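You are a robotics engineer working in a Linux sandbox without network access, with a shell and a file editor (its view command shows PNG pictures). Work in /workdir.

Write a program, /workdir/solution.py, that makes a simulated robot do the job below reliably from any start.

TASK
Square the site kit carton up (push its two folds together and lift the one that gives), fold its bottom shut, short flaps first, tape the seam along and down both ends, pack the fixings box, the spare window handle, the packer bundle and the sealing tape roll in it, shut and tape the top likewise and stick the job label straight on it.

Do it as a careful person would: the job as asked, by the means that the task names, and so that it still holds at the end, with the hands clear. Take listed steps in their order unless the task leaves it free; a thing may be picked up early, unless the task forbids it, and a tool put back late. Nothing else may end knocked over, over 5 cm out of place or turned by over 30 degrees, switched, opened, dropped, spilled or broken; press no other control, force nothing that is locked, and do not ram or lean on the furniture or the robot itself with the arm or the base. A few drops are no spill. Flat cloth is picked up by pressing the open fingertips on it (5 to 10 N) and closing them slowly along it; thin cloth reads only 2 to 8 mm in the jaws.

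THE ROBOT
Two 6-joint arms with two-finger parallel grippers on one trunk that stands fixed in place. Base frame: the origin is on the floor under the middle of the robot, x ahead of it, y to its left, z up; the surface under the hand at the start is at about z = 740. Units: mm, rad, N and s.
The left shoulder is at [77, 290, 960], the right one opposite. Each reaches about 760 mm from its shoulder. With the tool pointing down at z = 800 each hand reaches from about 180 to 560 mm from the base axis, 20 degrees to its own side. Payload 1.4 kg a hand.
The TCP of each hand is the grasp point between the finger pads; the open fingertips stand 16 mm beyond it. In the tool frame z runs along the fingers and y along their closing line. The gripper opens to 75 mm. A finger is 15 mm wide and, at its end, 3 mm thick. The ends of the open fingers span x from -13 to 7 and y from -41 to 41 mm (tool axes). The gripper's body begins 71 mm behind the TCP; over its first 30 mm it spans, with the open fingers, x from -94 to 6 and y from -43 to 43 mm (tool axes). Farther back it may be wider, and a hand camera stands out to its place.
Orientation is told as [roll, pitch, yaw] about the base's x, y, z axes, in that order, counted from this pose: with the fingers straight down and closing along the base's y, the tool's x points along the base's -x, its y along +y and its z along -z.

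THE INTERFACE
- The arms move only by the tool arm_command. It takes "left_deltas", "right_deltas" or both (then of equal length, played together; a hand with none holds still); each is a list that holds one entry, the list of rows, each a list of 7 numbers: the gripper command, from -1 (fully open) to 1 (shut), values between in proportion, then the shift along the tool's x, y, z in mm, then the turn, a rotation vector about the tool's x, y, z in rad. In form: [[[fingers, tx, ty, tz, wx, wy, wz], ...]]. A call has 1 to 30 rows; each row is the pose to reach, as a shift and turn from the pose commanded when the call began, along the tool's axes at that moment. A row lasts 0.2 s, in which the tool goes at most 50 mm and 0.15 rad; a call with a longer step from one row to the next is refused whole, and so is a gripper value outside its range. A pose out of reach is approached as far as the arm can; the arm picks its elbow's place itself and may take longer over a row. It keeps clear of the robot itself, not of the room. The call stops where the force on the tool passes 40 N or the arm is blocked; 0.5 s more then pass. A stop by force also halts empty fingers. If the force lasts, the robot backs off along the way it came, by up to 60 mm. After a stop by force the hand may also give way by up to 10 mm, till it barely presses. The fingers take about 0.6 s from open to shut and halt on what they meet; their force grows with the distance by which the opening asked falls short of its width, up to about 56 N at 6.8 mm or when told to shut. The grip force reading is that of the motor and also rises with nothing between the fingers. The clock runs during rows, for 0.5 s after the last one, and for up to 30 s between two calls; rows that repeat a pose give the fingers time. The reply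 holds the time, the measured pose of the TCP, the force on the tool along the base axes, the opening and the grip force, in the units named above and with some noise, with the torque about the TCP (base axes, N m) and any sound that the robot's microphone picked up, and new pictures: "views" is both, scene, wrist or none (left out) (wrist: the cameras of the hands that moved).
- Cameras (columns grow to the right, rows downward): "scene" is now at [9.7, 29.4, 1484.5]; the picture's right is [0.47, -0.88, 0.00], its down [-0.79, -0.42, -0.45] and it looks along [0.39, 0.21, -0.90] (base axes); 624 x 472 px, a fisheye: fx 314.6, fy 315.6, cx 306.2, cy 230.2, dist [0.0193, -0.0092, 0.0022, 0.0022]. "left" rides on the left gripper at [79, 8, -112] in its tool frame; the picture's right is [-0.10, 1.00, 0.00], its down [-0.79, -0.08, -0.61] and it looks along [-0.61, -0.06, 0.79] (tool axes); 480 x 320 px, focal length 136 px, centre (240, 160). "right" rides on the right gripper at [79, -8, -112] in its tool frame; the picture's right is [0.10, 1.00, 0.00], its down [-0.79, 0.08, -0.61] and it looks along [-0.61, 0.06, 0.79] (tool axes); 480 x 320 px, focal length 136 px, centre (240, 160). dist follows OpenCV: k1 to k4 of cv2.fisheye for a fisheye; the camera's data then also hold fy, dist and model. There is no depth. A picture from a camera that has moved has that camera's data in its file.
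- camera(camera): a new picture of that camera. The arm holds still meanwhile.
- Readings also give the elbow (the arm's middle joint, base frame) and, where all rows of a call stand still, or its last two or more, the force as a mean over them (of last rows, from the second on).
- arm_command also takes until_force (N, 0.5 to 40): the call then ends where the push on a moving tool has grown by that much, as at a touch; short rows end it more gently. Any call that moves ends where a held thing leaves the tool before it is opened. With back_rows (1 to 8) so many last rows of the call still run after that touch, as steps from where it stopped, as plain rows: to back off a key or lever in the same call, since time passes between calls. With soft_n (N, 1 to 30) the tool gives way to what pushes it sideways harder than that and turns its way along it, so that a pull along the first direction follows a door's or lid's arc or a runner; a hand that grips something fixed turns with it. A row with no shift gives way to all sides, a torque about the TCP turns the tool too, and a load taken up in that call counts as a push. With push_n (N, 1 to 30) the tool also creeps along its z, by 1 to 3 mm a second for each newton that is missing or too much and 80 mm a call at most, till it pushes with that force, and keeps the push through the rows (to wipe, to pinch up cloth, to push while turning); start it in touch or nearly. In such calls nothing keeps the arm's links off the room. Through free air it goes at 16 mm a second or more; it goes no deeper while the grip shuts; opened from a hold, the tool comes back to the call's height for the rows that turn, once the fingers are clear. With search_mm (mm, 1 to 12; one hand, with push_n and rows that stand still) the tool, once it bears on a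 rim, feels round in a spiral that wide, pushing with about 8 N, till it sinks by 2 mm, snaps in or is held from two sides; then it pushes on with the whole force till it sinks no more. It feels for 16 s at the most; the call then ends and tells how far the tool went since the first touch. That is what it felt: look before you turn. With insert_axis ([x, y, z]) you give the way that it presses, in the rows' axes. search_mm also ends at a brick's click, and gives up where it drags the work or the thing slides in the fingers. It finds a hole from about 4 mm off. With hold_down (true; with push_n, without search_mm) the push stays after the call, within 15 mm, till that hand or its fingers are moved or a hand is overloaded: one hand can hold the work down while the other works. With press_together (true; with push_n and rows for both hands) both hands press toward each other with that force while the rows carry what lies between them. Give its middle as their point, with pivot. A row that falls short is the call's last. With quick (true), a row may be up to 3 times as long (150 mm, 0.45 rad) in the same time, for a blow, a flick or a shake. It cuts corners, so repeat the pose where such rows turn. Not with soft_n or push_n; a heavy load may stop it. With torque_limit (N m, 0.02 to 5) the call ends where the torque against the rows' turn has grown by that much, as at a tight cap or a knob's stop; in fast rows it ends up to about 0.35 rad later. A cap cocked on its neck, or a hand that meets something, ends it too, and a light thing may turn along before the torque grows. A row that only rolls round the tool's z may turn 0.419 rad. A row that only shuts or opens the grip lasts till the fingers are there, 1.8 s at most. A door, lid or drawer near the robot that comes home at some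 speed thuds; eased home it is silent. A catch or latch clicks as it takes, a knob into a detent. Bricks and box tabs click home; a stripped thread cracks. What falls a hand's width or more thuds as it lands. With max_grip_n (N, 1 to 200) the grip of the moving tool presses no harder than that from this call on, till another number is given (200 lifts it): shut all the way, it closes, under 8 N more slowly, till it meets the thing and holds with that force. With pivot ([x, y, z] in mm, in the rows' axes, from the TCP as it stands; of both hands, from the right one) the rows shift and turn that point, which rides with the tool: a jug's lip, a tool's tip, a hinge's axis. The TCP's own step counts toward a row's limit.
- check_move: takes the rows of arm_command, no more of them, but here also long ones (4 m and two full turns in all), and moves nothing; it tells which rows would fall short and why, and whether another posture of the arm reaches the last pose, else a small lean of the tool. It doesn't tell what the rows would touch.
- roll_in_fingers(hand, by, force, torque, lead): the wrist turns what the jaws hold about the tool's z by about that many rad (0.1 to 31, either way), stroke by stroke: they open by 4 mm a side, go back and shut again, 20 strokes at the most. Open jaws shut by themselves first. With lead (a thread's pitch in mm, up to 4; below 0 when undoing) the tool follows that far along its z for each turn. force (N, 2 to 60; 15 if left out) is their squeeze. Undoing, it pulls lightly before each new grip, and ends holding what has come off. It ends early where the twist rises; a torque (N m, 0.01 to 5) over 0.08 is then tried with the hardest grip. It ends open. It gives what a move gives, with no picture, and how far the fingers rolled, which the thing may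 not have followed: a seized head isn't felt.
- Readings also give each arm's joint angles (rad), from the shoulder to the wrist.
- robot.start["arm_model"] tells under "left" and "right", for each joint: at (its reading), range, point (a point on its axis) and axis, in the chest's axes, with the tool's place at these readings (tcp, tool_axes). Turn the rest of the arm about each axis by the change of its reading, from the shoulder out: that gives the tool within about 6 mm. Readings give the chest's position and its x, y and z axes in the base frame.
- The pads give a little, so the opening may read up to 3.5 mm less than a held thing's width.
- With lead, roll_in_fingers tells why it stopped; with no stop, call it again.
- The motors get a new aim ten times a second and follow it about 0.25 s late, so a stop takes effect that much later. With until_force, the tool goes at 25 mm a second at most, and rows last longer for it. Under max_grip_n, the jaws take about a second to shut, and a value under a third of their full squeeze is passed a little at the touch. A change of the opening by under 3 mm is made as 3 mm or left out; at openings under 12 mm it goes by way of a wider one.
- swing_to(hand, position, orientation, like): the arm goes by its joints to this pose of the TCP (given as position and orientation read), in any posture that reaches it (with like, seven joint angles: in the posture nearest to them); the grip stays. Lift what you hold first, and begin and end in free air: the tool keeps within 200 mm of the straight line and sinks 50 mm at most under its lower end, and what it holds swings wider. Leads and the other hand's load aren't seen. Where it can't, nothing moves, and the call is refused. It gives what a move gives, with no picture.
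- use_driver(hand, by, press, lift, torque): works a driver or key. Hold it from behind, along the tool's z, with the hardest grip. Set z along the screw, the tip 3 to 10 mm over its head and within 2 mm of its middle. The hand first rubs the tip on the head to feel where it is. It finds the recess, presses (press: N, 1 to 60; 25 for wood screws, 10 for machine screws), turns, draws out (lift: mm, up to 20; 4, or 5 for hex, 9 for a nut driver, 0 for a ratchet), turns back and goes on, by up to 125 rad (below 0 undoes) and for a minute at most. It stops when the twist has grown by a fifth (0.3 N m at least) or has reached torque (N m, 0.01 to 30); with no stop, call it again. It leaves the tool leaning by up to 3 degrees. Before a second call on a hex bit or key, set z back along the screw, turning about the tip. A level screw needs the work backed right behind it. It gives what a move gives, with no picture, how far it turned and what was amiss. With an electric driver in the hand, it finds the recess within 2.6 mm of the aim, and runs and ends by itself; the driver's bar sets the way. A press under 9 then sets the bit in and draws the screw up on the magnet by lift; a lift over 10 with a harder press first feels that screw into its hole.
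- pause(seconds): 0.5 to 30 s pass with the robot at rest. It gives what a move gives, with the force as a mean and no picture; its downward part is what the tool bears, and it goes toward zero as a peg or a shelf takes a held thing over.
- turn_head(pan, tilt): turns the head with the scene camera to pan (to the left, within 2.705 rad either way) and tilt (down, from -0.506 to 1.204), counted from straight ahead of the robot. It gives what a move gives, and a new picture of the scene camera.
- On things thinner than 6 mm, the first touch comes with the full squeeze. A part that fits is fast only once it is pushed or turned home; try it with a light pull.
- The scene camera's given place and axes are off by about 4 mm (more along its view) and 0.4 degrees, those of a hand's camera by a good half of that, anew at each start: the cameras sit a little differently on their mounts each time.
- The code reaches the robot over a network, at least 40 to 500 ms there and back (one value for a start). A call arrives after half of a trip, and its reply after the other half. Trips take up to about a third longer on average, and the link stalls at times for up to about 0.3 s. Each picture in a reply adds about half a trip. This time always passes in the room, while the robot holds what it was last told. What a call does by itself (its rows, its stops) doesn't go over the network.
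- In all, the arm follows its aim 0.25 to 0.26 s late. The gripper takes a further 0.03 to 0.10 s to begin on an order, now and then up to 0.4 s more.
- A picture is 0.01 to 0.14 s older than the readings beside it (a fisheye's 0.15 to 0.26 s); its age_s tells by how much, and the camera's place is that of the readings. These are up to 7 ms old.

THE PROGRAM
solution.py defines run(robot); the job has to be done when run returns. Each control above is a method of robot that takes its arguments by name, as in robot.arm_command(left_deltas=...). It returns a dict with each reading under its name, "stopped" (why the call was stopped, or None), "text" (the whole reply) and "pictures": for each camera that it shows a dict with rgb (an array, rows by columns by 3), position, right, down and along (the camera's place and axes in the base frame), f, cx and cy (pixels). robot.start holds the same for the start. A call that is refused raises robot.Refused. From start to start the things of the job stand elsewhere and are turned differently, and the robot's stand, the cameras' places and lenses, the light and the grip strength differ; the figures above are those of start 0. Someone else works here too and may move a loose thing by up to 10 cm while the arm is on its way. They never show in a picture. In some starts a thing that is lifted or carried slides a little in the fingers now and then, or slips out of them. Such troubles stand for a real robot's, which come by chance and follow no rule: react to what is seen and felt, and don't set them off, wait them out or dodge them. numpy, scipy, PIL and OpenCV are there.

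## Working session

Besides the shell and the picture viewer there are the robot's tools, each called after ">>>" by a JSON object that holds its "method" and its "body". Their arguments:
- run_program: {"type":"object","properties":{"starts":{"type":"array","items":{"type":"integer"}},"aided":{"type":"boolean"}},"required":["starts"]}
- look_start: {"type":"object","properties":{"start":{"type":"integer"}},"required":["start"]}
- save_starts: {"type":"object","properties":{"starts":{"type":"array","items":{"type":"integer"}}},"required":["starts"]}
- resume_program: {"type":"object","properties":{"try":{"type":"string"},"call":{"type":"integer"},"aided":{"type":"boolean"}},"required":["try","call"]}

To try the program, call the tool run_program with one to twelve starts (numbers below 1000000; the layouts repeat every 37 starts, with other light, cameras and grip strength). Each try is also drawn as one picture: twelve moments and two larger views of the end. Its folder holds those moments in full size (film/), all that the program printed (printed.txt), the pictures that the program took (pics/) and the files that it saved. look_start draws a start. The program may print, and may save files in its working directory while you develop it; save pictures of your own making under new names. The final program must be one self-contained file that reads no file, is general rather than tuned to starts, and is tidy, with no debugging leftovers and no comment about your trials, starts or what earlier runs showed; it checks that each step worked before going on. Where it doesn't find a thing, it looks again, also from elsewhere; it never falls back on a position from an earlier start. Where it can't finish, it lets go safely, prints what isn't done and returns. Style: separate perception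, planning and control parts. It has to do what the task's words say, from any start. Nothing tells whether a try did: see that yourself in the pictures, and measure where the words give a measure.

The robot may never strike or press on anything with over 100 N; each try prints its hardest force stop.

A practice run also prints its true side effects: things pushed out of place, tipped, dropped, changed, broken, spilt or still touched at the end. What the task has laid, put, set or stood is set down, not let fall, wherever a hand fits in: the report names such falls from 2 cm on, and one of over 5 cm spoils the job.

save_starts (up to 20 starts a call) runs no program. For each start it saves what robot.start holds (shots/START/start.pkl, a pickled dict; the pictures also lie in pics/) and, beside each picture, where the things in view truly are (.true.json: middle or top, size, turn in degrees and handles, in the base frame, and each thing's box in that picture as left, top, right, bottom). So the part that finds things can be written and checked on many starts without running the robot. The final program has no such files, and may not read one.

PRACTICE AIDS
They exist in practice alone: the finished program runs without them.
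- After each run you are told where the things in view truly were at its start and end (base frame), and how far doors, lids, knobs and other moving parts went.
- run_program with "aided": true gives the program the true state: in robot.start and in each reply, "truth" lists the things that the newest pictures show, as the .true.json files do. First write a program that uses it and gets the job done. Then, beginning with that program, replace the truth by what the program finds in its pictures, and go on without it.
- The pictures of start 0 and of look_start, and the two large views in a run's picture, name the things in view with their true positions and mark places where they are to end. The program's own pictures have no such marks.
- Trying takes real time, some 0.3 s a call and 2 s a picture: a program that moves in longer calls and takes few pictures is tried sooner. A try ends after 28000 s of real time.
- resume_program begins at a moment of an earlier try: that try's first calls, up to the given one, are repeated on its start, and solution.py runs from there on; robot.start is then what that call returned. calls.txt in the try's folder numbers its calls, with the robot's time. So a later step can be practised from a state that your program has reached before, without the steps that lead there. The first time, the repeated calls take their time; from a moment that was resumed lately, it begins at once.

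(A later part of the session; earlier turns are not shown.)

>>> {"method": "run_program", "body": {"starts": [227,229,230,233,235,237,239,244,251,253,255,256]}}

```text
start 227: the program ran to its end; ended at 1138 s after 444 calls; force stops 1, the hardest at 40 N; side effects: site carton back bottom is still touched; site carton front bottom is still touched; site gun is still touched; picture: runs/080_start227/film.png
truly, at the start (base frame, mm): site kit carton middle [382.0, -248.0, 742.0], turned -77.0 degrees; fixings box middle [411.0, -39.0, 756.0], turned 141.0 degrees; site kit carton inside top [341.0, -257.0, 818.0], turned -77.0 degrees; spare window handle middle [551.0, -175.0, 749.0], turned 98.0 degrees; packer bundle middle [267.0, 79.0, 752.0], turned -84.0 degrees; sealing tape roll middle [445.0, 68.0, 750.0], turned 118.0 degrees; job label middle [581.0, 73.0, 815.0], turned -110.0 degrees; site kit carton left bottom flap middle [294.0, -232.0, 748.0], turned to 0.0 degrees (shut 90.0, open 0.0); site kit carton front bottom flap middle [298.0, -267.0, 742.0], turned to 0.0 degrees (shut 90.0, open 0.0); site kit carton left wall middle [374.0, -214.0, 748.0], turned to 2.0 degrees (shut 90.0, open 0.0); site kit carton left top flap middle [454.0, -195.0, 748.0], turned to 0.0 degrees (shut 90.0, open 0.0); site kit carton back bottom flap middle [331.0, -413.0, 751.0], turned to 0.0 degrees (shut 90.0, open 0.0); site kit carton front top flap middle [466.0, -229.0, 742.0], turned to 0.0 degrees (shut 90.0, open 0.0); site kit carton back wall middle [415.0, -394.0, 751.0], turned to 178.0 degrees (shut 90.0, open 0.0); site kit carton back top flap middle [499.0, -375.0, 751.0], turned to 0.0 degrees (shut 90.0, open 0.0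)
truly, at the end (base frame, mm): site kit carton middle [346.0, -194.0, 864.0], turned -24.0 degrees; fixings box middle [311.0, 333.0, 756.0], turned -176.0 degrees; spare window handle middle [438.0, 262.0, 749.0], turned -3.0 degrees; packer bundle middle [299.0, 264.0, 752.0], turned -5.0 degrees; sealing tape roll middle [410.0, 333.0, 750.0], turned 41.0 degrees; job label middle [581.0, 73.0, 815.0], turned -110.0 degrees; site kit carton front bottom flap middle [361.0, -159.0, 912.0], turned to 90.3 degrees (shut 90.0, open 0.0); site kit carton back bottom flap middle [395.0, -90.0, 912.0], turned to 89.8 degrees (shut 90.0, open 0.0); site kit carton left bottom flap middle [310.0, -96.0, 908.0], turned to 90.1 degrees (shut 90.0, open 0.0); red tape gun middle [503.0, -185.0, 1072.0], turned 0.0 degrees; site kit carton left wall middle [276.0, -80.0, 864.0], turned to 88.6 degrees (shut 90.0, open 0.0); site kit carton front top flap middle [346.0, -193.0, 778.0], turned to 1.2 degrees (shut 90.0, open 0.0); site kit carton left top flap middle [276.0, -80.0, 782.0], turned to 1.0 degrees (shut 90.0, open 0.0); label feeder middle [605.0, 64.0, 777.0], turned -110.0 degrees; leaflet middle [739.0, -252.0, 873.0], turned -91.0 degrees
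truly, parts that move: site kit carton left bottom flap turns from 90 (shut) to 0 (open) degrees: 0 at the start, 0 to 142.4 on the way, 90.1 at the end; site kit carton front bottom flap turns from 90 (shut) to 0 (open) degrees: 0 at the start, -1.1 to 90.3 on the way, 90.3 at the end; site kit carton left wall turns from 90 (shut) to 0 (open) degrees: 2 at the start, 2 to 135 on the way, 88.6 at the end; site kit carton left top flap turns from 90 (shut) to 0 (open) degrees: 0 at the start, 0 to 1.1 on the way, 1 at the end; site kit carton back bottom flap turns from 90 (shut) to 0 (open) degrees: 0 at the start, -10.4 to 90.3 on the way, 89.8 at the end; site kit carton front top flap turns from 90 (shut) to 0 (open) degrees: 0 at the start, 0 to 1.4 on the way, 1.2 at the end; site kit carton back wall turns from 90 (shut) to 0 (open) degrees: 178 at the start, 45 to 178 on the way, 91.4 at the end; site kit carton back top flap turns from 90 (shut) to 0 (open) degrees: 0 at the start, 0 to 1.6 on the way, 1.2 at the end
#179 TROUBLE stopped in row 2 (right hand): the force on the tool passed its limit at 40 N (the readings are from after the stop); the commanded pose is now the measured one
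#444 FAILED in 6 tape the bottom TypeError('cannot unpack non-iterable NoneType object')
    ahead, _, up = self.go(x, 0, 85, press * np.array([-0.06, 0, -1]))

start 229: the program ran to its end; ended at 964 s after 435 calls; force stops 0; side effects: site carton back bottom is still touched; site carton front bottom is still touched; site gun is still touched; picture: runs/080_start229/film.png
truly, at the start (base frame, mm): fixings box middle [514.0, 23.0, 756.0], turned 47.0 degrees; site kit carton inside top [460.0, -277.0, 818.0], turned 26.0 degrees; spare window handle middle [380.0, 291.0, 749.0], turned -179.0 degrees; packer bundle middle [509.0, 171.0, 752.0], turned -42.0 degrees; sealing tape roll middle [374.0, 71.0, 750.0], turned -166.0 degrees; job label middle [657.0, 30.0, 815.0], turned -87.0 degrees; site kit carton left wall middle [410.0, -255.0, 748.0], turned to 2.0 degrees (shut 90.0, open 0.0); site kit carton left bottom flap middle [446.0, -329.0, 748.0], turned to 0.0 degrees (shut 90.0, open 0.0); site kit carton left top flap middle [374.0, -180.0, 748.0], turned to 0.0 degrees (shut 90.0, open 0.0); site kit carton front bottom flap middle [480.0, -317.0, 742.0], turned to 0.0 degrees (shut 90.0, open 0.0); site kit carton front top flap middle [404.0, -162.0, 742.0], turned to 0.0 degrees (shut 90.0, open 0.0); site kit carton back wall middle [576.0, -173.0, 751.0], turned to 178.0 degrees (shut 90.0, open 0.0); site kit carton back bottom flap middle [614.0, -251.0, 751.0], turned to 0.0 degrees (shut 90.0, open 0.0); site kit carton back top flap middle [539.0, -96.0, 751.0], turned to 0.0 degrees (shut 90.0, open 0.0); label feeder middle [683.0, 31.0, 777.0], turned -87.0 degrees
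truly, at the end (base frame, mm): site kit carton middle [385.0, -112.0, 864.0], turned -18.0 degrees; fixings box middle [371.0, 377.0, 756.0], turned 6.0 degrees; spare window handle middle [386.0, 304.0, 749.0], turned 0.0 degrees; packer bundle middle [493.0, 388.0, 752.0], turned 2.0 degrees; job label middle [657.0, 30.0, 815.0], turned -87.0 degrees; site kit carton front bottom flap middle [396.0, -76.0, 912.0], turned to 90.3 degrees (shut 90.0, open 0.0); site kit carton back bottom flap middle [427.0, -4.0, 913.0], turned to 89.3 degrees (shut 90.0, open 0.0); site kit carton left bottom flap middle [341.0, -19.0, 908.0], turned to 90.0 degrees (shut 90.0, open 0.0); red tape gun middle [545.0, -87.0, 1073.0], turned -2.0 degrees; site kit carton back wall middle [439.0, 32.0, 864.0], turned to 92.5 degrees (shut 90.0, open 0.0); site kit carton left wall middle [305.0, -5.0, 864.0], turned to 87.5 degrees (shut 90.0, open 0.0); site kit carton back top flap middle [439.0, 32.0, 778.0], turned to -0.2 degrees (shut 90.0, open 0.0); site kit carton left top flap middle [306.0, -5.0, 782.0], turned to 0.6 degrees (shut 90.0, open 0.0); site kit carton right top flap middle [518.0, -75.0, 782.0], turned to -0.0 degrees (shut 90.0, open 0.0); label feeder middle [683.0, 31.0, 777.0], turned -87.0 degrees
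truly, parts that move: site kit carton left wall turns from 90 (shut) to 0 (open) degrees: 2 at the start, 2 to 135 on the way, 87.5 at the end; site kit carton left bottom flap turns from 90 (shut) to 0 (open) degrees: 0 at the start, 0 to 146 on the way, 90 at the end; site kit carton left top flap turns from 90 (shut) to 0 (open) degrees: 0 at the start, 0 to 0.7 on the way, 0.6 at the end; site kit carton front bottom flap turns from 90 (shut) to 0 (open) degrees: 0 at the start, -1.6 to 90.3 on the way, 90.3 at the end; site kit carton front top flap turns from 90 (shut) to 0 (open) degrees: 0 at the start, -0.2 to 2 on the way, 0.3 at the end; site kit carton back wall turns from 90 (shut) to 0 (open) degrees: 178 at the start, 45 to 178 on the way, 92.5 at the end; site kit carton back bottom flap turns from 90 (shut) to 0 (open) degrees: 0 at the start, -17.4 to 90.3 on the way, 89.3 at the end; site kit carton back top flap turns from 90 (shut) to 0 (open) degrees: 0 at the start, -0.2 to 2.4 on the way, -0.2 at the end
#33 TROUBLE the fixings box has been moved
#435 FAILED in 6 tape the bottom TypeError('cannot unpack non-iterable NoneType object')
    ahead, _, up = self.go(x, 0, 85, press * np.array([-0.06, 0, -1]))

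start 230: the program ran to its end; ended at 1143 s after 522 calls; force stops 0; side effects: none; picture: runs/080_start230/film.png
truly, at the start (base frame, mm): site kit carton middle [397.0, -279.0, 742.0], turned -66.0 degrees; fixings box middle [409.0, -76.0, 756.0], turned -4.0 degrees; site kit carton inside top [359.0, -296.0, 818.0], turned -66.0 degrees; spare window handle middle [449.0, 60.0, 749.0], turned 95.0 degrees; packer bundle middle [594.0, 82.0, 752.0], turned -109.0 degrees; sealing tape roll middle [363.0, 79.0, 750.0], turned -78.0 degrees; job label middle [550.0, -71.0, 815.0], turned -103.0 degrees; site kit carton left bottom flap middle [308.0, -280.0, 748.0], turned to 0.0 degrees (shut 90.0, open 0.0); site kit carton left wall middle [383.0, -247.0, 748.0], turned to 2.0 degrees (shut 90.0, open 0.0); site kit carton front bottom flap middle [318.0, -314.0, 742.0], turned to 0.0 degrees (shut 90.0, open 0.0); site kit carton left top flap middle [459.0, -214.0, 748.0], turned to 0.0 degrees (shut 90.0, open 0.0); site kit carton front top flap middle [477.0, -244.0, 742.0], turned to 0.0 degrees (shut 90.0, open 0.0); site kit carton back bottom flap middle [379.0, -451.0, 751.0], turned to 0.0 degrees (shut 90.0, open 0.0); site kit carton back wall middle [458.0, -416.0, 751.0], turned to 178.0 degrees (shut 90.0, open 0.0); site kit carton back top flap middle [537.0, -382.0, 751.0], turned to 0.0 degrees (shut 90.0, open 0.0); label feeder middle [575.0, -76.0, 777.0], turned -103.0 degrees
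truly, at the end (base frame, mm): site kit carton middle [324.0, -242.0, 864.0], turned -18.0 degrees; fixings box middle [327.0, 286.0, 756.0], turned -1.0 degrees; site kit carton inside top [348.0, -169.0, 906.0], turned -18.0 degrees; spare window handle middle [334.0, 210.0, 749.0], turned -8.0 degrees; packer bundle middle [452.0, 305.0, 752.0], turned 180.0 degrees; sealing tape roll middle [450.0, 238.0, 750.0], turned -81.0 degrees; job label middle [550.0, -71.0, 815.0], turned -102.0 degrees; red tape gun middle [390.0, -717.0, 769.0], turned 25.0 degrees
truly, parts that move: site kit carton left bottom flap turns from 90 (shut) to 0 (open) degrees: 0 at the start, 0 to 149.4 on the way, 90.6 at the end; site kit carton left wall turns from 90 (shut) to 0 (open) degrees: 2 at the start, 2 to 135 on the way, 88.1 at the end; site kit carton front bottom flap turns from 90 (shut) to 0 (open) degrees: 0 at the start, -0.9 to 84.5 on the way, 49.4 at the end; site kit carton left top flap turns from 90 (shut) to 0 (open) degrees: 0 at the start, 0 to 0 on the way, 0 at the end; site kit carton front top flap turns from 90 (shut) to 0 (open) degrees: 0 at the start, 0 to 3.3 on the way, 1.7 at the end; site kit carton back bottom flap turns from 90 (shut) to 0 (open) degrees: 0 at the start, -17 to 90.4 on the way, 53.1 at the end; site kit carton back wall turns from 90 (shut) to 0 (open) degrees: 178 at the start, 45 to 178 on the way, 91.9 at the end; site kit carton back top flap turns from 90 (shut) to 0 (open) degrees: 0 at the start, -2.2 to 2.6 on the way, 0.7 at the end
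#347 TROUBLE the tape gun can't be laid to hand
#405 TROUBLE the tape gun can't be laid to hand
#463 TROUBLE the tape gun can't be laid to hand
#522 TROUBLE the tape gun can't be laid to hand
#522 FAILED in 6 tape the bottom Trouble("the tape gun can't be laid to hand")
  File "solution.py", line 2848, in attempt

start 233: the program ran to its end; ended at 888 s after 400 calls; force stops 0; side effects: site carton back bottom is still touched; site carton front bottom is still touched; site gun is still touched; picture: runs/080_start233/film.png
truly, at the start (base frame, mm): site kit carton middle [516.0, -266.0, 742.0], turned -66.0 degrees; fixings box middle [587.0, -21.0, 756.0], turned -55.0 degrees; site kit carton inside top [478.0, -283.0, 818.0], turned -66.0 degrees; spare window handle middle [540.0, 174.0, 749.0], turned 96.0 degrees; packer bundle middle [417.0, -29.0, 752.0], turned 63.0 degrees; sealing tape roll middle [417.0, 115.0, 750.0], turned -149.0 degrees; job label middle [729.0, 16.0, 815.0], turned -62.0 degrees; site kit carton left bottom flap middle [426.0, -268.0, 748.0], turned to 0.0 degrees (shut 90.0, open 0.0); site kit carton front bottom flap middle [437.0, -301.0, 742.0], turned to 0.0 degrees (shut 90.0, open 0.0); site kit carton left wall middle [501.0, -234.0, 748.0], turned to 2.0 degrees (shut 90.0, open 0.0); site kit carton back bottom flap middle [499.0, -438.0, 751.0], turned to 0.0 degrees (shut 90.0, open 0.0); site kit carton left top flap middle [576.0, -199.0, 748.0], turned to 0.0 degrees (shut 90.0, open 0.0); site kit carton front top flap middle [595.0, -230.0, 742.0], turned to 0.0 degrees (shut 90.0, open 0.0); site kit carton back wall middle [578.0, -402.0, 751.0], turned to 178.0 degrees (shut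 90.0, open 0.0); site kit carton back top flap middle [657.0, -366.0, 751.0], turned to 0.0 degrees (shut 90.0, open 0.0)
truly, at the end (base frame, mm): site kit carton middle [391.0, -58.0, 864.0], turned -24.0 degrees; fixings box middle [414.0, 333.0, 756.0], turned 2.0 degrees; site kit carton inside top [422.0, 12.0, 906.0], turned -24.0 degrees; spare window handle middle [436.0, 262.0, 749.0], turned -3.0 degrees; packer bundle middle [419.0, 199.0, 752.0], turned -7.0 degrees; sealing tape roll middle [519.0, 336.0, 750.0], turned -147.0 degrees; job label middle [729.0, 16.0, 815.0], turned -62.0 degrees; site kit carton back bottom flap middle [443.0, 45.0, 913.0], turned to 88.5 degrees (shut 90.0, open 0.0); site kit carton front bottom flap middle [407.0, -23.0, 912.0], turned to 90.3 degrees (shut 90.0, open 0.0); site kit carton left bottom flap middle [357.0, 39.0, 908.0], turned to 90.0 degrees (shut 90.0, open 0.0); red tape gun middle [551.0, -49.0, 1073.0], turned -15.0 degrees; site kit carton back wall middle [458.0, 80.0, 864.0], turned to 92.5 degrees (shut 90.0, open 0.0); site kit carton left wall middle [322.0, 56.0, 864.0], turned to 87.5 degrees (shut 90.0, open 0.0); site kit carton left top flap middle [322.0, 56.0, 782.0], turned to 0.2 degrees (shut 90.0, open 0.0); site kit carton back top flap middle [458.0, 80.0, 778.0], turned to -0.2 degrees (shut 90.0, open 0.0); site kit carton front top flap middle [392.0, -57.0, 778.0], turned to 1.8 degrees (shut 90.0, open 0.0)
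truly, parts that move: site kit carton left bottom flap turns from 90 (shut) to 0 (open) degrees: 0 at the start, 0 to 143 on the way, 90 at the end; site kit carton front bottom flap turns from 90 (shut) to 0 (open) degrees: 0 at the start, -1.8 to 90.3 on the way, 90.3 at the end; site kit carton left wall turns from 90 (shut) to 0 (open) degrees: 2 at the start, 2 to 135 on the way, 87.5 at the end; site kit carton back bottom flap turns from 90 (shut) to 0 (open) degrees: 0 at the start, -11.6 to 88.5 on the way, 88.5 at the end; site kit carton left top flap turns from 90 (shut) to 0 (open) degrees: 0 at the start, 0 to 0.2 on the way, 0.2 at the end; site kit carton front top flap turns from 90 (shut) to 0 (open) degrees: 0 at the start, 0 to 1.8 on the way, 1.8 at the end; site kit carton back wall turns from 90 (shut) to 0 (open) degrees: 178 at the start, 45 to 178 on the way, 92.5 at the end; site kit carton back top flap turns from 90 (shut) to 0 (open) degrees: 0 at the start, -0.2 to 1.7 on the way, -0.2 at the end
#400 FAILED in 6 tape the bottom TypeError('cannot unpack non-iterable NoneType object')
    ahead, _, up = self.go(x, 0, 85, press * np.array([-0.06, 0, -1]))

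start 235: the program ran to its end; ended at 889 s after 381 calls; force stops 0; side effects: site carton back bottom is still touched; site carton front bottom is still touched; site gun is still touched; picture: runs/080_start235/film.png
truly, at the start (base frame, mm): site kit carton middle [474.0, -98.0, 742.0], turned -60.0 degrees; fixings box middle [555.0, 131.0, 756.0], turned -177.0 degrees; site kit carton inside top [438.0, -119.0, 818.0], turned -60.0 degrees; spare window handle middle [620.0, 258.0, 749.0], turned -99.0 degrees; packer bundle middle [521.0, 229.0, 752.0], turned -25.0 degrees; sealing tape roll middle [451.0, 398.0, 750.0], turned 102.0 degrees; job label middle [727.0, 244.0, 815.0], turned -87.0 degrees; site kit carton left bottom flap middle [385.0, -109.0, 748.0], turned to 0.0 degrees (shut 90.0, open 0.0); site kit carton front bottom flap middle [400.0, -141.0, 742.0], turned to 0.0 degrees (shut 90.0, open 0.0); site kit carton left wall middle [457.0, -68.0, 748.0], turned to 2.0 degrees (shut 90.0, open 0.0); site kit carton left top flap middle [528.0, -26.0, 748.0], turned to 0.0 degrees (shut 90.0, open 0.0); site kit carton back bottom flap middle [475.0, -271.0, 751.0], turned to 0.0 degrees (shut 90.0, open 0.0); site kit carton front top flap middle [549.0, -55.0, 742.0], turned to 0.0 degrees (shut 90.0, open 0.0); site kit carton back wall middle [550.0, -228.0, 751.0], turned to 178.0 degrees (shut 90.0, open 0.0)
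truly, at the end (base frame, mm): site kit carton middle [386.0, -155.0, 864.0], turned -18.0 degrees; fixings box middle [412.0, 317.0, 756.0], turned -179.0 degrees; spare window handle middle [563.0, 382.0, 749.0], turned 6.0 degrees; packer bundle middle [419.0, 252.0, 752.0], turned -9.0 degrees; sealing tape roll middle [451.0, 398.0, 750.0], turned 102.0 degrees; job label middle [727.0, 244.0, 815.0], turned -87.0 degrees; site kit carton front bottom flap middle [398.0, -119.0, 912.0], turned to 90.3 degrees (shut 90.0, open 0.0); site kit carton back bottom flap middle [428.0, -47.0, 912.0], turned to 89.8 degrees (shut 90.0, open 0.0); site kit carton left bottom flap middle [342.0, -62.0, 908.0], turned to 90.0 degrees (shut 90.0, open 0.0); red tape gun middle [546.0, -130.0, 1071.0], turned 3.0 degrees; site kit carton back wall middle [439.0, -11.0, 864.0], turned to 92.6 degrees (shut 90.0, open 0.0); site kit carton left wall middle [306.0, -49.0, 864.0], turned to 87.4 degrees (shut 90.0, open 0.0); site kit carton front top flap middle [387.0, -154.0, 778.0], turned to 1.8 degrees (shut 90.0, open 0.0); site kit carton back top flap middle [439.0, -11.0, 778.0], turned to 0.4 degrees (shut 90.0, open 0.0); site kit carton left top flap middle [307.0, -49.0, 782.0], turned to 0.5 degrees (shut 90.0, open 0.0)
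truly, parts that move: site kit carton left bottom flap turns from 90 (shut) to 0 (open) degrees: 0 at the start, 0 to 145.7 on the way, 90 at the end; site kit carton front bottom flap turns from 90 (shut) to 0 (open) degrees: 0 at the start, -0.2 to 90.3 on the way, 90.3 at the end; site kit carton left wall turns from 90 (shut) to 0 (open) degrees: 2 at the start, 2 to 135 on the way, 87.4 at the end; site kit carton left top flap turns from 90 (shut) to 0 (open) degrees: 0 at the start, 0 to 0.6 on the way, 0.5 at the end; site kit carton back bottom flap turns from 90 (shut) to 0 (open) degrees: 0 at the start, -11 to 90.1 on the way, 89.8 at the end; site kit carton front top flap turns from 90 (shut) to 0 (open) degrees: 0 at the start, 0 to 2 on the way, 1.8 at the end; site kit carton back wall turns from 90 (shut) to 0 (open) degrees: 178 at the start, 45 to 178 on the way, 92.6 at the end; site kit carton back top flap turns from 90 (shut) to 0 (open) degrees: 0 at the start, 0 to 1.8 on the way, 0.4 at the end
#381 FAILED in 6 tape the bottom TypeError('cannot unpack non-iterable NoneType object')
    ahead, _, up = self.go(x, 0, 85, press * np.array([-0.06, 0, -1]))

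start 237: the program ran to its end; ended at 1213 s after 586 calls; force stops 0; side effects: site carton back bottom is still touched; site carton front bottom is still touched; site gun is still touched; picture: runs/080_start237/film.png
truly, at the start (base frame, mm): site kit carton middle [523.0, -206.0, 742.0], turned -98.0 degrees; fixings box middle [602.0, -21.0, 756.0], turned -34.0 degrees; site kit carton inside top [482.0, -200.0, 818.0], turned -98.0 degrees; spare window handle middle [582.0, 172.0, 749.0], turned 98.0 degrees; packer bundle middle [460.0, 80.0, 752.0], turned -176.0 degrees; sealing tape roll middle [412.0, 233.0, 750.0], turned -54.0 degrees; job label middle [720.0, 67.0, 815.0], turned -84.0 degrees; site kit carton left bottom flap middle [446.0, -160.0, 748.0], turned to 0.0 degrees (shut 90.0, open 0.0); site kit carton front bottom flap middle [438.0, -194.0, 742.0], turned to 0.0 degrees (shut 90.0, open 0.0); site kit carton back bottom flap middle [417.0, -343.0, 751.0], turned to 0.0 degrees (shut 90.0, open 0.0); site kit carton left wall middle [528.0, -171.0, 748.0], turned to 2.0 degrees (shut 90.0, open 0.0); site kit carton back wall middle [502.0, -355.0, 751.0], turned to 178.0 degrees (shut 90.0, open 0.0); site kit carton left top flap middle [610.0, -183.0, 748.0], turned to 0.0 degrees (shut 90.0, open 0.0); site kit carton back top flap middle [588.0, -367.0, 751.0], turned to 0.0 degrees (shut 90.0, open 0.0)
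truly, at the end (base frame, mm): site kit carton middle [398.0, -178.0, 864.0], turned -19.0 degrees; fixings box middle [428.0, 379.0, 756.0], turned 6.0 degrees; spare window handle middle [494.0, 321.0, 749.0], turned 3.0 degrees; packer bundle middle [512.0, 254.0, 752.0], turned 178.0 degrees; sealing tape roll middle [391.0, 288.0, 750.0], turned -54.0 degrees; job label middle [720.0, 67.0, 815.0], turned -84.0 degrees; site kit carton front bottom flap middle [411.0, -142.0, 912.0], turned to 90.3 degrees (shut 90.0, open 0.0); site kit carton back bottom flap middle [440.0, -71.0, 912.0], turned to 89.5 degrees (shut 90.0, open 0.0); site kit carton left bottom flap middle [355.0, -83.0, 908.0], turned to 90.0 degrees (shut 90.0, open 0.0); red tape gun middle [570.0, -167.0, 1066.0], turned -6.0 degrees; site kit carton back wall middle [453.0, -35.0, 864.0], turned to 91.7 degrees (shut 90.0, open 0.0); site kit carton left wall middle [320.0, -70.0, 864.0], turned to 88.3 degrees (shut 90.0, open 0.0); site kit carton front top flap middle [398.0, -178.0, 778.0], turned to 0.4 degrees (shut 90.0, open 0.0); site kit carton back top flap middle [452.0, -35.0, 778.0], turned to 0.7 degrees (shut 90.0, open 0.0); site kit carton left top flap middle [320.0, -70.0, 782.0], turned to 0.5 degrees (shut 90.0, open 0.0); label feeder middle [746.0, 70.0, 777.0], turned -84.0 degrees
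truly, parts that move: site kit carton left bottom flap turns from 90 (shut) to 0 (open) degrees: 0 at the start, 0 to 142.3 on the way, 90 at the end; site kit carton front bottom flap turns from 90 (shut) to 0 (open) degrees: 0 at the start, -2.3 to 90.3 on the way, 90.3 at the end; site kit carton back bottom flap turns from 90 (shut) to 0 (open) degrees: 0 at the start, -10.8 to 89.7 on the way, 89.5 at the end; site kit carton left wall turns from 90 (shut) to 0 (open) degrees: 2 at the start, 2 to 134.5 on the way, 88.3 at the end; site kit carton back wall turns from 90 (shut) to 0 (open) degrees: 178 at the start, 45.5 to 178 on the way, 91.7 at the end; site kit carton left top flap turns from 90 (shut) to 0 (open) degrees: 0 at the start, 0 to 0.5 on the way, 0.5 at the end; site kit carton back top flap turns from 90 (shut) to 0 (open) degrees: 0 at the start, 0 to 2.2 on the way, 0.7 at the end; site kit carton front top flap turns from 90 (shut) to 0 (open) degrees: 0 at the start, -0.3 to 1.9 on the way, 0.4 at the end
#35 TROUBLE the fixings box has been moved
#358 TROUBLE the tape gun can't be laid to hand
#417 TROUBLE the tape gun can't be laid to hand
#476 TROUBLE the tape gun can't be laid to hand
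#586 FAILED in 6 tape the bottom TypeError('cannot unpack non-iterable NoneType object')
    ahead, _, up = self.go(x, 0, 85, press * np.array([-0.06, 0, -1]))

start 239: the program ran to its end; ended at 953 s after 392 calls; force stops 0; side effects: site carton back bottom is still touched; site carton front bottom is still touched; site gun is still touched; picture: runs/080_start239/film.png
truly, at the start (base frame, mm): fixings box middle [417.0, 210.0, 756.0], turned -91.0 degrees; site kit carton inside top [488.0, -125.0, 818.0], turned -90.0 degrees; spare window handle middle [568.0, 222.0, 749.0], turned 34.0 degrees; packer bundle middle [736.0, 14.0, 752.0], turned 155.0 degrees; sealing tape roll middle [606.0, 68.0, 750.0], turned -92.0 degrees; job label middle [710.0, 130.0, 815.0], turned -90.0 degrees; site kit carton left bottom flap middle [448.0, -90.0, 748.0], turned to 0.0 degrees (shut 90.0, open 0.0); site kit carton front bottom flap middle [444.0, -125.0, 742.0], turned to 0.0 degrees (shut 90.0, open 0.0); site kit carton back bottom flap middle [444.0, -275.0, 751.0], turned to 0.0 degrees (shut 90.0, open 0.0); site kit carton left wall middle [530.0, -90.0, 748.0], turned to 2.0 degrees (shut 90.0, open 0.0); site kit carton back wall middle [530.0, -275.0, 751.0], turned to 178.0 degrees (shut 90.0, open 0.0); site kit carton left top flap middle [612.0, -90.0, 748.0], turned to 0.0 degrees (shut 90.0, open 0.0); site kit carton back top flap middle [616.0, -275.0, 751.0], turned to 0.0 degrees (shut 90.0, open 0.0)
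truly, at the end (base frame, mm): site kit carton middle [386.0, -43.0, 864.0], turned -22.0 degrees; fixings box middle [421.0, 397.0, 756.0], turned 6.0 degrees; spare window handle middle [430.0, 332.0, 749.0], turned 2.0 degrees; packer bundle middle [413.0, 265.0, 752.0], turned 175.0 degrees; job label middle [710.0, 130.0, 815.0], turned -90.0 degrees; site kit carton back bottom flap middle [434.0, 62.0, 913.0], turned to 88.5 degrees (shut 90.0, open 0.0); site kit carton front bottom flap middle [400.0, -8.0, 912.0], turned to 90.3 degrees (shut 90.0, open 0.0); site kit carton left bottom flap middle [348.0, 53.0, 908.0], turned to 90.0 degrees (shut 90.0, open 0.0); red tape gun middle [544.0, -30.0, 1073.0], turned -2.0 degrees; site kit carton back wall middle [448.0, 97.0, 864.0], turned to 92.5 degrees (shut 90.0, open 0.0); site kit carton left wall middle [313.0, 69.0, 864.0], turned to 87.5 degrees (shut 90.0, open 0.0); site kit carton back top flap middle [448.0, 97.0, 778.0], turned to -0.3 degrees (shut 90.0, open 0.0); site kit carton left top flap middle [313.0, 68.0, 782.0], turned to 0.5 degrees (shut 90.0, open 0.0); site kit carton front top flap middle [386.0, -42.0, 778.0], turned to 1.5 degrees (shut 90.0, open 0.0); label feeder middle [736.0, 130.0, 777.0], turned -90.0 degrees
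truly, parts that move: site kit carton left bottom flap turns from 90 (shut) to 0 (open) degrees: 0 at the start, 0 to 144 on the way, 90 at the end; site kit carton front bottom flap turns from 90 (shut) to 0 (open) degrees: 0 at the start, -2.1 to 90.3 on the way, 90.3 at the end; site kit carton back bottom flap turns from 90 (shut) to 0 (open) degrees: 0 at the start, -10.3 to 88.5 on the way, 88.5 at the end; site kit carton left wall turns from 90 (shut) to 0 (open) degrees: 2 at the start, 2 to 134.9 on the way, 87.5 at the end; site kit carton back wall turns from 90 (shut) to 0 (open) degrees: 178 at the start, 45.1 to 178 on the way, 92.5 at the end; site kit carton left top flap turns from 90 (shut) to 0 (open) degrees: 0 at the start, 0 to 0.5 on the way, 0.5 at the end; site kit carton back top flap turns from 90 (shut) to 0 (open) degrees: 0 at the start, -0.5 to 3 on the way, -0.3 at the end; site kit carton front top flap turns from 90 (shut) to 0 (open) degrees: 0 at the start, 0 to 2.6 on the way, 1.5 at the end
#392 FAILED in 6 tape the bottom TypeError('cannot unpack non-iterable NoneType object')
    ahead, _, up = self.go(x, 0, 85, press * np.array([-0.06, 0, -1]))

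start 244: the program ran to its end; ended at 1214 s after 548 calls; force stops 0; side effects: none; picture: runs/080_start244/film.png
truly, at the start (base frame, mm): site kit carton middle [444.0, -271.0, 742.0], turned -71.0 degrees; fixings box middle [371.0, -84.0, 756.0], turned 175.0 degrees; site kit carton inside top [404.0, -285.0, 818.0], turned -71.0 degrees; spare window handle middle [510.0, 3.0, 749.0], turned 169.0 degrees; packer bundle middle [537.0, 137.0, 752.0], turned 41.0 degrees; sealing tape roll middle [367.0, 29.0, 750.0], turned -143.0 degrees; job label middle [673.0, -56.0, 815.0], turned -81.0 degrees; site kit carton left bottom flap middle [355.0, -265.0, 748.0], turned to 0.0 degrees (shut 90.0, open 0.0); site kit carton front bottom flap middle [362.0, -299.0, 742.0], turned to 0.0 degrees (shut 90.0, open 0.0); site kit carton left wall middle [432.0, -238.0, 748.0], turned to 2.0 degrees (shut 90.0, open 0.0); site kit carton back bottom flap middle [412.0, -441.0, 751.0], turned to 0.0 degrees (shut 90.0, open 0.0); site kit carton left top flap middle [510.0, -211.0, 748.0], turned to 0.0 degrees (shut 90.0, open 0.0); site kit carton back wall middle [493.0, -413.0, 751.0], turned to 178.0 degrees (shut 90.0, open 0.0); site kit carton front top flap middle [526.0, -243.0, 742.0], turned to 0.0 degrees (shut 90.0, open 0.0); site kit carton back top flap middle [575.0, -384.0, 751.0], turned to 0.0 degrees (shut 90.0, open 0.0)
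truly, at the end (base frame, mm): site kit carton middle [391.0, -100.0, 864.0], turned -19.0 degrees; fixings box middle [375.0, 285.0, 756.0], turned 178.0 degrees; site kit carton inside top [416.0, -28.0, 906.0], turned -19.0 degrees; spare window handle middle [477.0, 221.0, 749.0], turned -6.0 degrees; packer bundle middle [503.0, 298.0, 752.0], turned -1.0 degrees; sealing tape roll middle [353.0, 199.0, 750.0], turned -152.0 degrees; job label middle [673.0, -56.0, 815.0], turned -81.0 degrees; red tape gun middle [417.0, -684.0, 769.0], turned 28.0 degrees
truly, parts that move: site kit carton left bottom flap turns from 90 (shut) to 0 (open) degrees: 0 at the start, 0 to 148.3 on the way, 89.7 at the end; site kit carton front bottom flap turns from 90 (shut) to 0 (open) degrees: 0 at the start, -2 to 87.5 on the way, 51.2 at the end; site kit carton left wall turns from 90 (shut) to 0 (open) degrees: 2 at the start, 2 to 135 on the way, 88.1 at the end; site kit carton back bottom flap turns from 90 (shut) to 0 (open) degrees: 0 at the start, -17.7 to 86.5 on the way, 50.6 at the end; site kit carton left top flap turns from 90 (shut) to 0 (open) degrees: 0 at the start, 0 to 1.3 on the way, 1.2 at the end; site kit carton back wall turns from 90 (shut) to 0 (open) degrees: 178 at the start, 45 to 178 on the way, 91.9 at the end; site kit carton front top flap turns from 90 (shut) to 0 (open) degrees: 0 at the start, -0.3 to 1.9 on the way, 0.3 at the end; site kit carton back top flap turns from 90 (shut) to 0 (open) degrees: 0 at the start, 0 to 3.1 on the way, 2.1 at the end
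#375 TROUBLE the tape gun can't be laid to hand
#432 TROUBLE the tape gun can't be laid to hand
#490 TROUBLE the tape gun can't be laid to hand
#548 TROUBLE the tape gun can't be laid to hand
#548 FAILED in 6 tape the bottom Trouble("the tape gun can't be laid to hand")
  File "solution.py", line 2848, in attempt

start 251: the program ran to its end; ended at 917 s after 419 calls; force stops 0; side effects: site carton back bottom is still touched; site carton front bottom is still touched; site gun is still touched; picture: runs/080_start251/film.png
truly, at the start (base frame, mm): site kit carton middle [410.0, -272.0, 742.0], turned -107.0 degrees; fixings box middle [479.0, -46.0, 756.0], turned -129.0 degrees; site kit carton inside top [370.0, -260.0, 818.0], turned -107.0 degrees; spare window handle middle [545.0, 111.0, 749.0], turned 95.0 degrees; packer bundle middle [376.0, 198.0, 752.0], turned -55.0 degrees; sealing tape roll middle [390.0, 93.0, 750.0], turned 63.0 degrees; job label middle [601.0, -63.0, 815.0], turned -71.0 degrees; site kit carton left wall middle [420.0, -239.0, 748.0], turned to 2.0 degrees (shut 90.0, open 0.0); site kit carton left bottom flap middle [342.0, -214.0, 748.0], turned to 0.0 degrees (shut 90.0, open 0.0); site kit carton front bottom flap middle [328.0, -246.0, 742.0], turned to 0.0 degrees (shut 90.0, open 0.0); site kit carton back wall middle [365.0, -415.0, 751.0], turned to 178.0 degrees (shut 90.0, open 0.0); site kit carton back bottom flap middle [283.0, -389.0, 751.0], turned to 0.0 degrees (shut 90.0, open 0.0); site kit carton left top flap middle [499.0, -263.0, 748.0], turned to 0.0 degrees (shut 90.0, open 0.0); site kit carton front top flap middle [492.0, -298.0, 742.0], turned to 0.0 degrees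 (shut 90.0, open 0.0); site kit carton back top flap middle [448.0, -441.0, 751.0], turned to 0.0 degrees (shut 90.0, open 0.0); label feeder middle [625.0, -54.0, 777.0], turned -71.0 degrees
truly, at the end (base frame, mm): site kit carton middle [355.0, -231.0, 864.0], turned -17.0 degrees; fixings box middle [323.0, 332.0, 756.0], turned 4.0 degrees; spare window handle middle [464.0, 345.0, 749.0], turned 4.0 degrees; packer bundle middle [324.0, 264.0, 752.0], turned -3.0 degrees; sealing tape roll middle [419.0, 270.0, 750.0], turned 59.0 degrees; job label middle [601.0, -63.0, 815.0], turned -71.0 degrees; site kit carton front bottom flap middle [366.0, -195.0, 912.0], turned to 90.3 degrees (shut 90.0, open 0.0); site kit carton back bottom flap middle [393.0, -122.0, 912.0], turned to 89.8 degrees (shut 90.0, open 0.0); site kit carton left bottom flap middle [309.0, -138.0, 908.0], turned to 90.0 degrees (shut 90.0, open 0.0); red tape gun middle [511.0, -203.0, 1072.0], turned 2.0 degrees; site kit carton back wall middle [404.0, -86.0, 864.0], turned to 91.9 degrees (shut 90.0, open 0.0); site kit carton left wall middle [273.0, -125.0, 864.0], turned to 88.1 degrees (shut 90.0, open 0.0); site kit carton front top flap middle [355.0, -230.0, 778.0], turned to 1.4 degrees (shut 90.0, open 0.0); site kit carton back top flap middle [404.0, -86.0, 778.0], turned to 0.1 degrees (shut 90.0, open 0.0); site kit carton left top flap middle [273.0, -125.0, 782.0], turned to 0.0 degrees (shut 90.0, open 0.0); label feeder middle [625.0, -54.0, 777.0], turned -71.0 degrees
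truly, parts that move: site kit carton left wall turns from 90 (shut) to 0 (open) degrees: 2 at the start, 2 to 135 on the way, 88.1 at the end; site kit carton left bottom flap turns from 90 (shut) to 0 (open) degrees: 0 at the start, 0 to 146.2 on the way, 90 at the end; site kit carton front bottom flap turns from 90 (shut) to 0 (open) degrees: 0 at the start, -1.2 to 90.3 on the way, 90.3 at the end; site kit carton back wall turns from 90 (shut) to 0 (open) degrees: 178 at the start, 45 to 178 on the way, 91.9 at the end; site kit carton back bottom flap turns from 90 (shut) to 0 (open) degrees: 0 at the start, -22.2 to 90.3 on the way, 89.8 at the end; site kit carton left top flap turns from 90 (shut) to 0 (open) degrees: 0 at the start, 0 to 0 on the way, 0 at the end; site kit carton front top flap turns from 90 (shut) to 0 (open) degrees: 0 at the start, 0 to 2.4 on the way, 1.4 at the end; site kit carton back top flap turns from 90 (shut) to 0 (open) degrees: 0 at the start, 0 to 2.1 on the way, 0.1 at the end
#329 TROUBLE the right hand feels nothing where it should
#419 FAILED in 6 tape the bottom TypeError('cannot unpack non-iterable NoneType object')
    ahead, _, up = self.go(x, 0, 85, press * np.array([-0.06, 0, -1]))

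start 253: the program ran to its end; ended at 507 s after 204 calls; force stops 0; side effects: none; picture: runs/080_start253/film.png
truly, at the start (base frame, mm): fixings box middle [289.0, 47.0, 756.0], turned -141.0 degrees; site kit carton inside top [387.0, -312.0, 818.0], turned 7.0 degrees; spare window handle middle [406.0, 17.0, 749.0], turned -105.0 degrees; packer bundle middle [365.0, 251.0, 752.0], turned -37.0 degrees; sealing tape roll middle [484.0, 147.0, 750.0], turned -176.0 degrees; job label middle [545.0, 13.0, 815.0], turned -91.0 degrees; site kit carton left wall middle [348.0, -274.0, 748.0], turned to 2.0 degrees (shut 90.0, open 0.0); site kit carton left top flap middle [338.0, -192.0, 748.0], turned to 0.0 degrees (shut 90.0, open 0.0); site kit carton left bottom flap middle [357.0, -356.0, 748.0], turned to 0.0 degrees (shut 90.0, open 0.0); site kit carton front top flap middle [373.0, -184.0, 742.0], turned to 0.0 degrees (shut 90.0, open 0.0); site kit carton front bottom flap middle [392.0, -356.0, 742.0], turned to 0.0 degrees (shut 90.0, open 0.0); site kit carton back wall middle [531.0, -253.0, 751.0], turned to 178.0 degrees (shut 90.0, open 0.0); site kit carton back top flap middle [522.0, -167.0, 751.0], turned to 0.0 degrees (shut 90.0, open 0.0); site kit carton back bottom flap middle [541.0, -339.0, 751.0], turned to 0.0 degrees (shut 90.0, open 0.0); site kit carton right top flap middle [557.0, -167.0, 744.0], turned to -0.0 degrees (shut 90.0, open 0.0); red tape gun middle [474.0, -513.0, 769.0], turned 22.0 degrees
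truly, at the end (base frame, mm): fixings box middle [395.0, 337.0, 756.0], turned -177.0 degrees; spare window handle middle [292.0, 220.0, 749.0], turned -10.0 degrees; packer bundle middle [365.0, 251.0, 752.0], turned -37.0 degrees; sealing tape roll middle [492.0, 336.0, 750.0], turned -173.0 degrees; job label middle [545.0, 13.0, 815.0], turned -91.0 degrees; site kit carton left bottom flap middle [242.0, 187.0, 819.0], turned to -0.0 degrees (shut 90.0, open 0.0)
truly, parts that move: site kit carton left wall turns from 90 (shut) to 0 (open) degrees: 2 at the start, 2 to 134.8 on the way, 87.3 at the end; site kit carton left top flap turns from 90 (shut) to 0 (open) degrees: 0 at the start, 0 to 1.3 on the way, 1.3 at the end; site kit carton left bottom flap turns from 90 (shut) to 0 (open) degrees: 0 at the start, 0 to 0 on the way, -0 at the end; site kit carton front top flap turns from 90 (shut) to 0 (open) degrees: 0 at the start, 0 to 1.9 on the way, 0.8 at the end; site kit carton front bottom flap turns from 90 (shut) to 0 (open) degrees: 0 at the start, 0 to 1.1 on the way, 1.1 at the end; site kit carton back wall turns from 90 (shut) to 0 (open) degrees: 178 at the start, 45.2 to 178 on the way, 92.7 at the end; site kit carton back top flap turns from 90 (shut) to 0 (open) degrees: 0 at the start, -2.1 to 0 on the way, -0.6 at the end; site kit carton back bottom flap turns from 90 (shut) to 0 (open) degrees: 0 at the start, -19.1 to 0.5 on the way, -6.8 at the end
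#119 TROUBLE the right hand falls short (the arm would meet the robot's body)
#181 TROUBLE no place is found to stand the carton
#195 TROUBLE the right hand falls short (the arm would meet the other arm)
#202 TROUBLE no place suits the carton
#204 TROUBLE no place suits the carton
#204 FAILED in 3 turn its bottom up Trouble('no place suits the carton')
  File "solution.py", line 2848, in attempt

start 255: the program ran to its end; ended at 1061 s after 481 calls; force stops 0; side effects: site carton front bottom is still touched; site gun is still touched; picture: runs/080_start255/film.png
truly, at the start (base frame, mm): fixings box middle [427.0, -51.0, 756.0], turned 178.0 degrees; site kit carton inside top [523.0, -228.0, 818.0], turned -125.0 degrees; spare window handle middle [541.0, 84.0, 749.0], turned 176.0 degrees; packer bundle middle [570.0, 174.0, 752.0], turned -31.0 degrees; sealing tape roll middle [413.0, 70.0, 750.0], turned 38.0 degrees; job label middle [686.0, 85.0, 815.0], turned -93.0 degrees; site kit carton back bottom flap middle [402.0, -326.0, 751.0], turned to 0.0 degrees (shut 90.0, open 0.0); site kit carton right bottom flap middle [385.0, -357.0, 744.0], turned to -0.0 degrees (shut 90.0, open 0.0); site kit carton front bottom flap middle [487.0, -203.0, 742.0], turned to 0.0 degrees (shut 90.0, open 0.0); site kit carton left bottom flap middle [510.0, -176.0, 748.0], turned to 0.0 degrees (shut 90.0, open 0.0); site kit carton back wall middle [473.0, -375.0, 751.0], turned to 178.0 degrees (shut 90.0, open 0.0); site kit carton left wall middle [578.0, -223.0, 748.0], turned to 2.0 degrees (shut 90.0, open 0.0); site kit carton back top flap middle [544.0, -424.0, 751.0], turned to 0.0 degrees (shut 90.0, open 0.0)
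truly, at the end (base frame, mm): fixings box middle [429.0, 335.0, 756.0], turned -177.0 degrees; spare window handle middle [431.0, 208.0, 749.0], turned -8.0 degrees; packer bundle middle [417.0, 265.0, 752.0], turned -4.0 degrees; job label middle [686.0, 85.0, 815.0], turned -93.0 degrees; site kit carton front bottom flap middle [404.0, -114.0, 912.0], turned to 90.3 degrees (shut 90.0, open 0.0); site kit carton back bottom flap middle [433.0, -42.0, 913.0], turned to 89.1 degrees (shut 90.0, open 0.0); site kit carton left bottom flap middle [347.0, -57.0, 908.0], turned to 90.0 degrees (shut 90.0, open 0.0); red tape gun middle [551.0, -124.0, 1072.0], turned -3.0 degrees; site kit carton left wall middle [311.0, -44.0, 864.0], turned to 87.5 degrees (shut 90.0, open 0.0); site kit carton left top flap middle [312.0, -45.0, 782.0], turned to 0.8 degrees (shut 90.0, open 0.0); label feeder middle [712.0, 84.0, 777.0], turned -93.0 degrees
truly, parts that move: site kit carton back bottom flap turns from 90 (shut) to 0 (open) degrees: 0 at the start, -10.2 to 90.3 on the way, 89.1 at the end; site kit carton right bottom flap turns from 90 (shut) to 0 (open) degrees: -0 at the start, -0 to 153.2 on the way, 92.8 at the end; site kit carton front bottom flap turns from 90 (shut) to 0 (open) degrees: 0 at the start, -1.6 to 90.3 on the way, 90.3 at the end; site kit carton left bottom flap turns from 90 (shut) to 0 (open) degrees: 0 at the start, 0 to 147.3 on the way, 90 at the end; site kit carton back wall turns from 90 (shut) to 0 (open) degrees: 178 at the start, 45 to 178 on the way, 92.6 at the end; site kit carton left wall turns from 90 (shut) to 0 (open) degrees: 2 at the start, 2 to 135 on the way, 87.5 at the end; site kit carton back top flap turns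 from 90 (shut) to 0 (open) degrees: 0 at the start, 0 to 2.4 on the way, 2 at the end; site kit carton left top flap turns from 90 (shut) to 0 (open) degrees: 0 at the start, 0 to 0.9 on the way, 0.8 at the end
#65 TROUBLE stopped in row 5 (left hand): the held thing left the tool; the commanded pose is now the measured one
#401 TROUBLE the tape gun is not in the jaws
#481 FAILED in 6 tape the bottom TypeError('cannot unpack non-iterable NoneType object')
    ahead, _, up = self.go(x, 0, 85, press * np.array([-0.06, 0, -1]))

start 256: the program ran to its end; ended at 983 s after 410 calls; force stops 0; side effects: site carton back bottom is still touched; site carton front bottom is still touched; site gun is still touched; picture: runs/080_start256/film.png
truly, at the start (base frame, mm): fixings box middle [433.0, -46.0, 756.0], turned -6.0 degrees; site kit carton inside top [470.0, -203.0, 818.0], turned -99.0 degrees; spare window handle middle [487.0, 315.0, 749.0], turned 150.0 degrees; packer bundle middle [481.0, 87.0, 752.0], turned -35.0 degrees; sealing tape roll middle [597.0, 198.0, 750.0], turned -67.0 degrees; job label middle [614.0, 51.0, 815.0], turned -117.0 degrees; site kit carton left bottom flap middle [436.0, -162.0, 748.0], turned to 0.0 degrees (shut 90.0, open 0.0); site kit carton front bottom flap middle [427.0, -196.0, 742.0], turned to 0.0 degrees (shut 90.0, open 0.0); site kit carton back bottom flap middle [403.0, -344.0, 751.0], turned to 0.0 degrees (shut 90.0, open 0.0); site kit carton left wall middle [517.0, -175.0, 748.0], turned to 2.0 degrees (shut 90.0, open 0.0); site kit carton back wall middle [489.0, -357.0, 751.0], turned to 178.0 degrees (shut 90.0, open 0.0); site kit carton left top flap middle [599.0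, -187.0, 748.0], turned to 0.0 degrees (shut 90.0, open 0.0); site kit carton back top flap middle [574.0, -371.0, 751.0], turned to 0.0 degrees (shut 90.0, open 0.0); label feeder middle [637.0, 39.0, 777.0], turned -117.0 degrees
truly, at the end (base frame, mm): site kit carton middle [392.0, -128.0, 864.0], turned -19.0 degrees; fixings box middle [367.0, 316.0, 756.0], turned 1.0 degrees; spare window handle middle [510.0, 326.0, 749.0], turned 1.0 degrees; packer bundle middle [371.0, 392.0, 752.0], turned 6.0 degrees; sealing tape roll middle [527.0, 384.0, 750.0], turned -62.0 degrees; job label middle [614.0, 51.0, 815.0], turned -117.0 degrees; site kit carton back bottom flap middle [435.0, -20.0, 913.0], turned to 88.6 degrees (shut 90.0, open 0.0); site kit carton front bottom flap middle [404.0, -92.0, 912.0], turned to 90.3 degrees (shut 90.0, open 0.0); site kit carton left bottom flap middle [349.0, -34.0, 908.0], turned to 90.0 degrees (shut 90.0, open 0.0); red tape gun middle [548.0, -106.0, 1073.0], turned -2.0 degrees; site kit carton left wall middle [313.0, -20.0, 864.0], turned to 87.5 degrees (shut 90.0, open 0.0); site kit carton left top flap middle [314.0, -21.0, 782.0], turned to 1.2 degrees (shut 90.0, open 0.0); label feeder middle [637.0, 39.0, 777.0], turned -117.0 degrees
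truly, parts that move: site kit carton left bottom flap turns from 90 (shut) to 0 (open) degrees: 0 at the start, 0 to 147.6 on the way, 90 at the end; site kit carton front bottom flap turns from 90 (shut) to 0 (open) degrees: 0 at the start, -2.1 to 90.3 on the way, 90.3 at the end; site kit carton back bottom flap turns from 90 (shut) to 0 (open) degrees: 0 at the start, -17.3 to 89 on the way, 88.6 at the end; site kit carton left wall turns from 90 (shut) to 0 (open) degrees: 2 at the start, 2 to 135 on the way, 87.5 at the end; site kit carton back wall turns from 90 (shut) to 0 (open) degrees: 178 at the start, 45 to 178 on the way, 92.6 at the end; site kit carton left top flap turns from 90 (shut) to 0 (open) degrees: 0 at the start, 0 to 1.3 on the way, 1.2 at the end; site kit carton back top flap turns from 90 (shut) to 0 (open) degrees: 0 at the start, 0 to 2.6 on the way, 2 at the end; site kit carton front top flap turns from 90 (shut) to 0 (open) degrees: 0 at the start, -0.6 to 1.7 on the way, -0.2 at the end
#410 FAILED in 6 tape the bottom TypeError('cannot unpack non-iterable NoneType object')
    ahead, _, up = self.go(x, 0, 85, press * np.array([-0.06, 0, -1]))
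```

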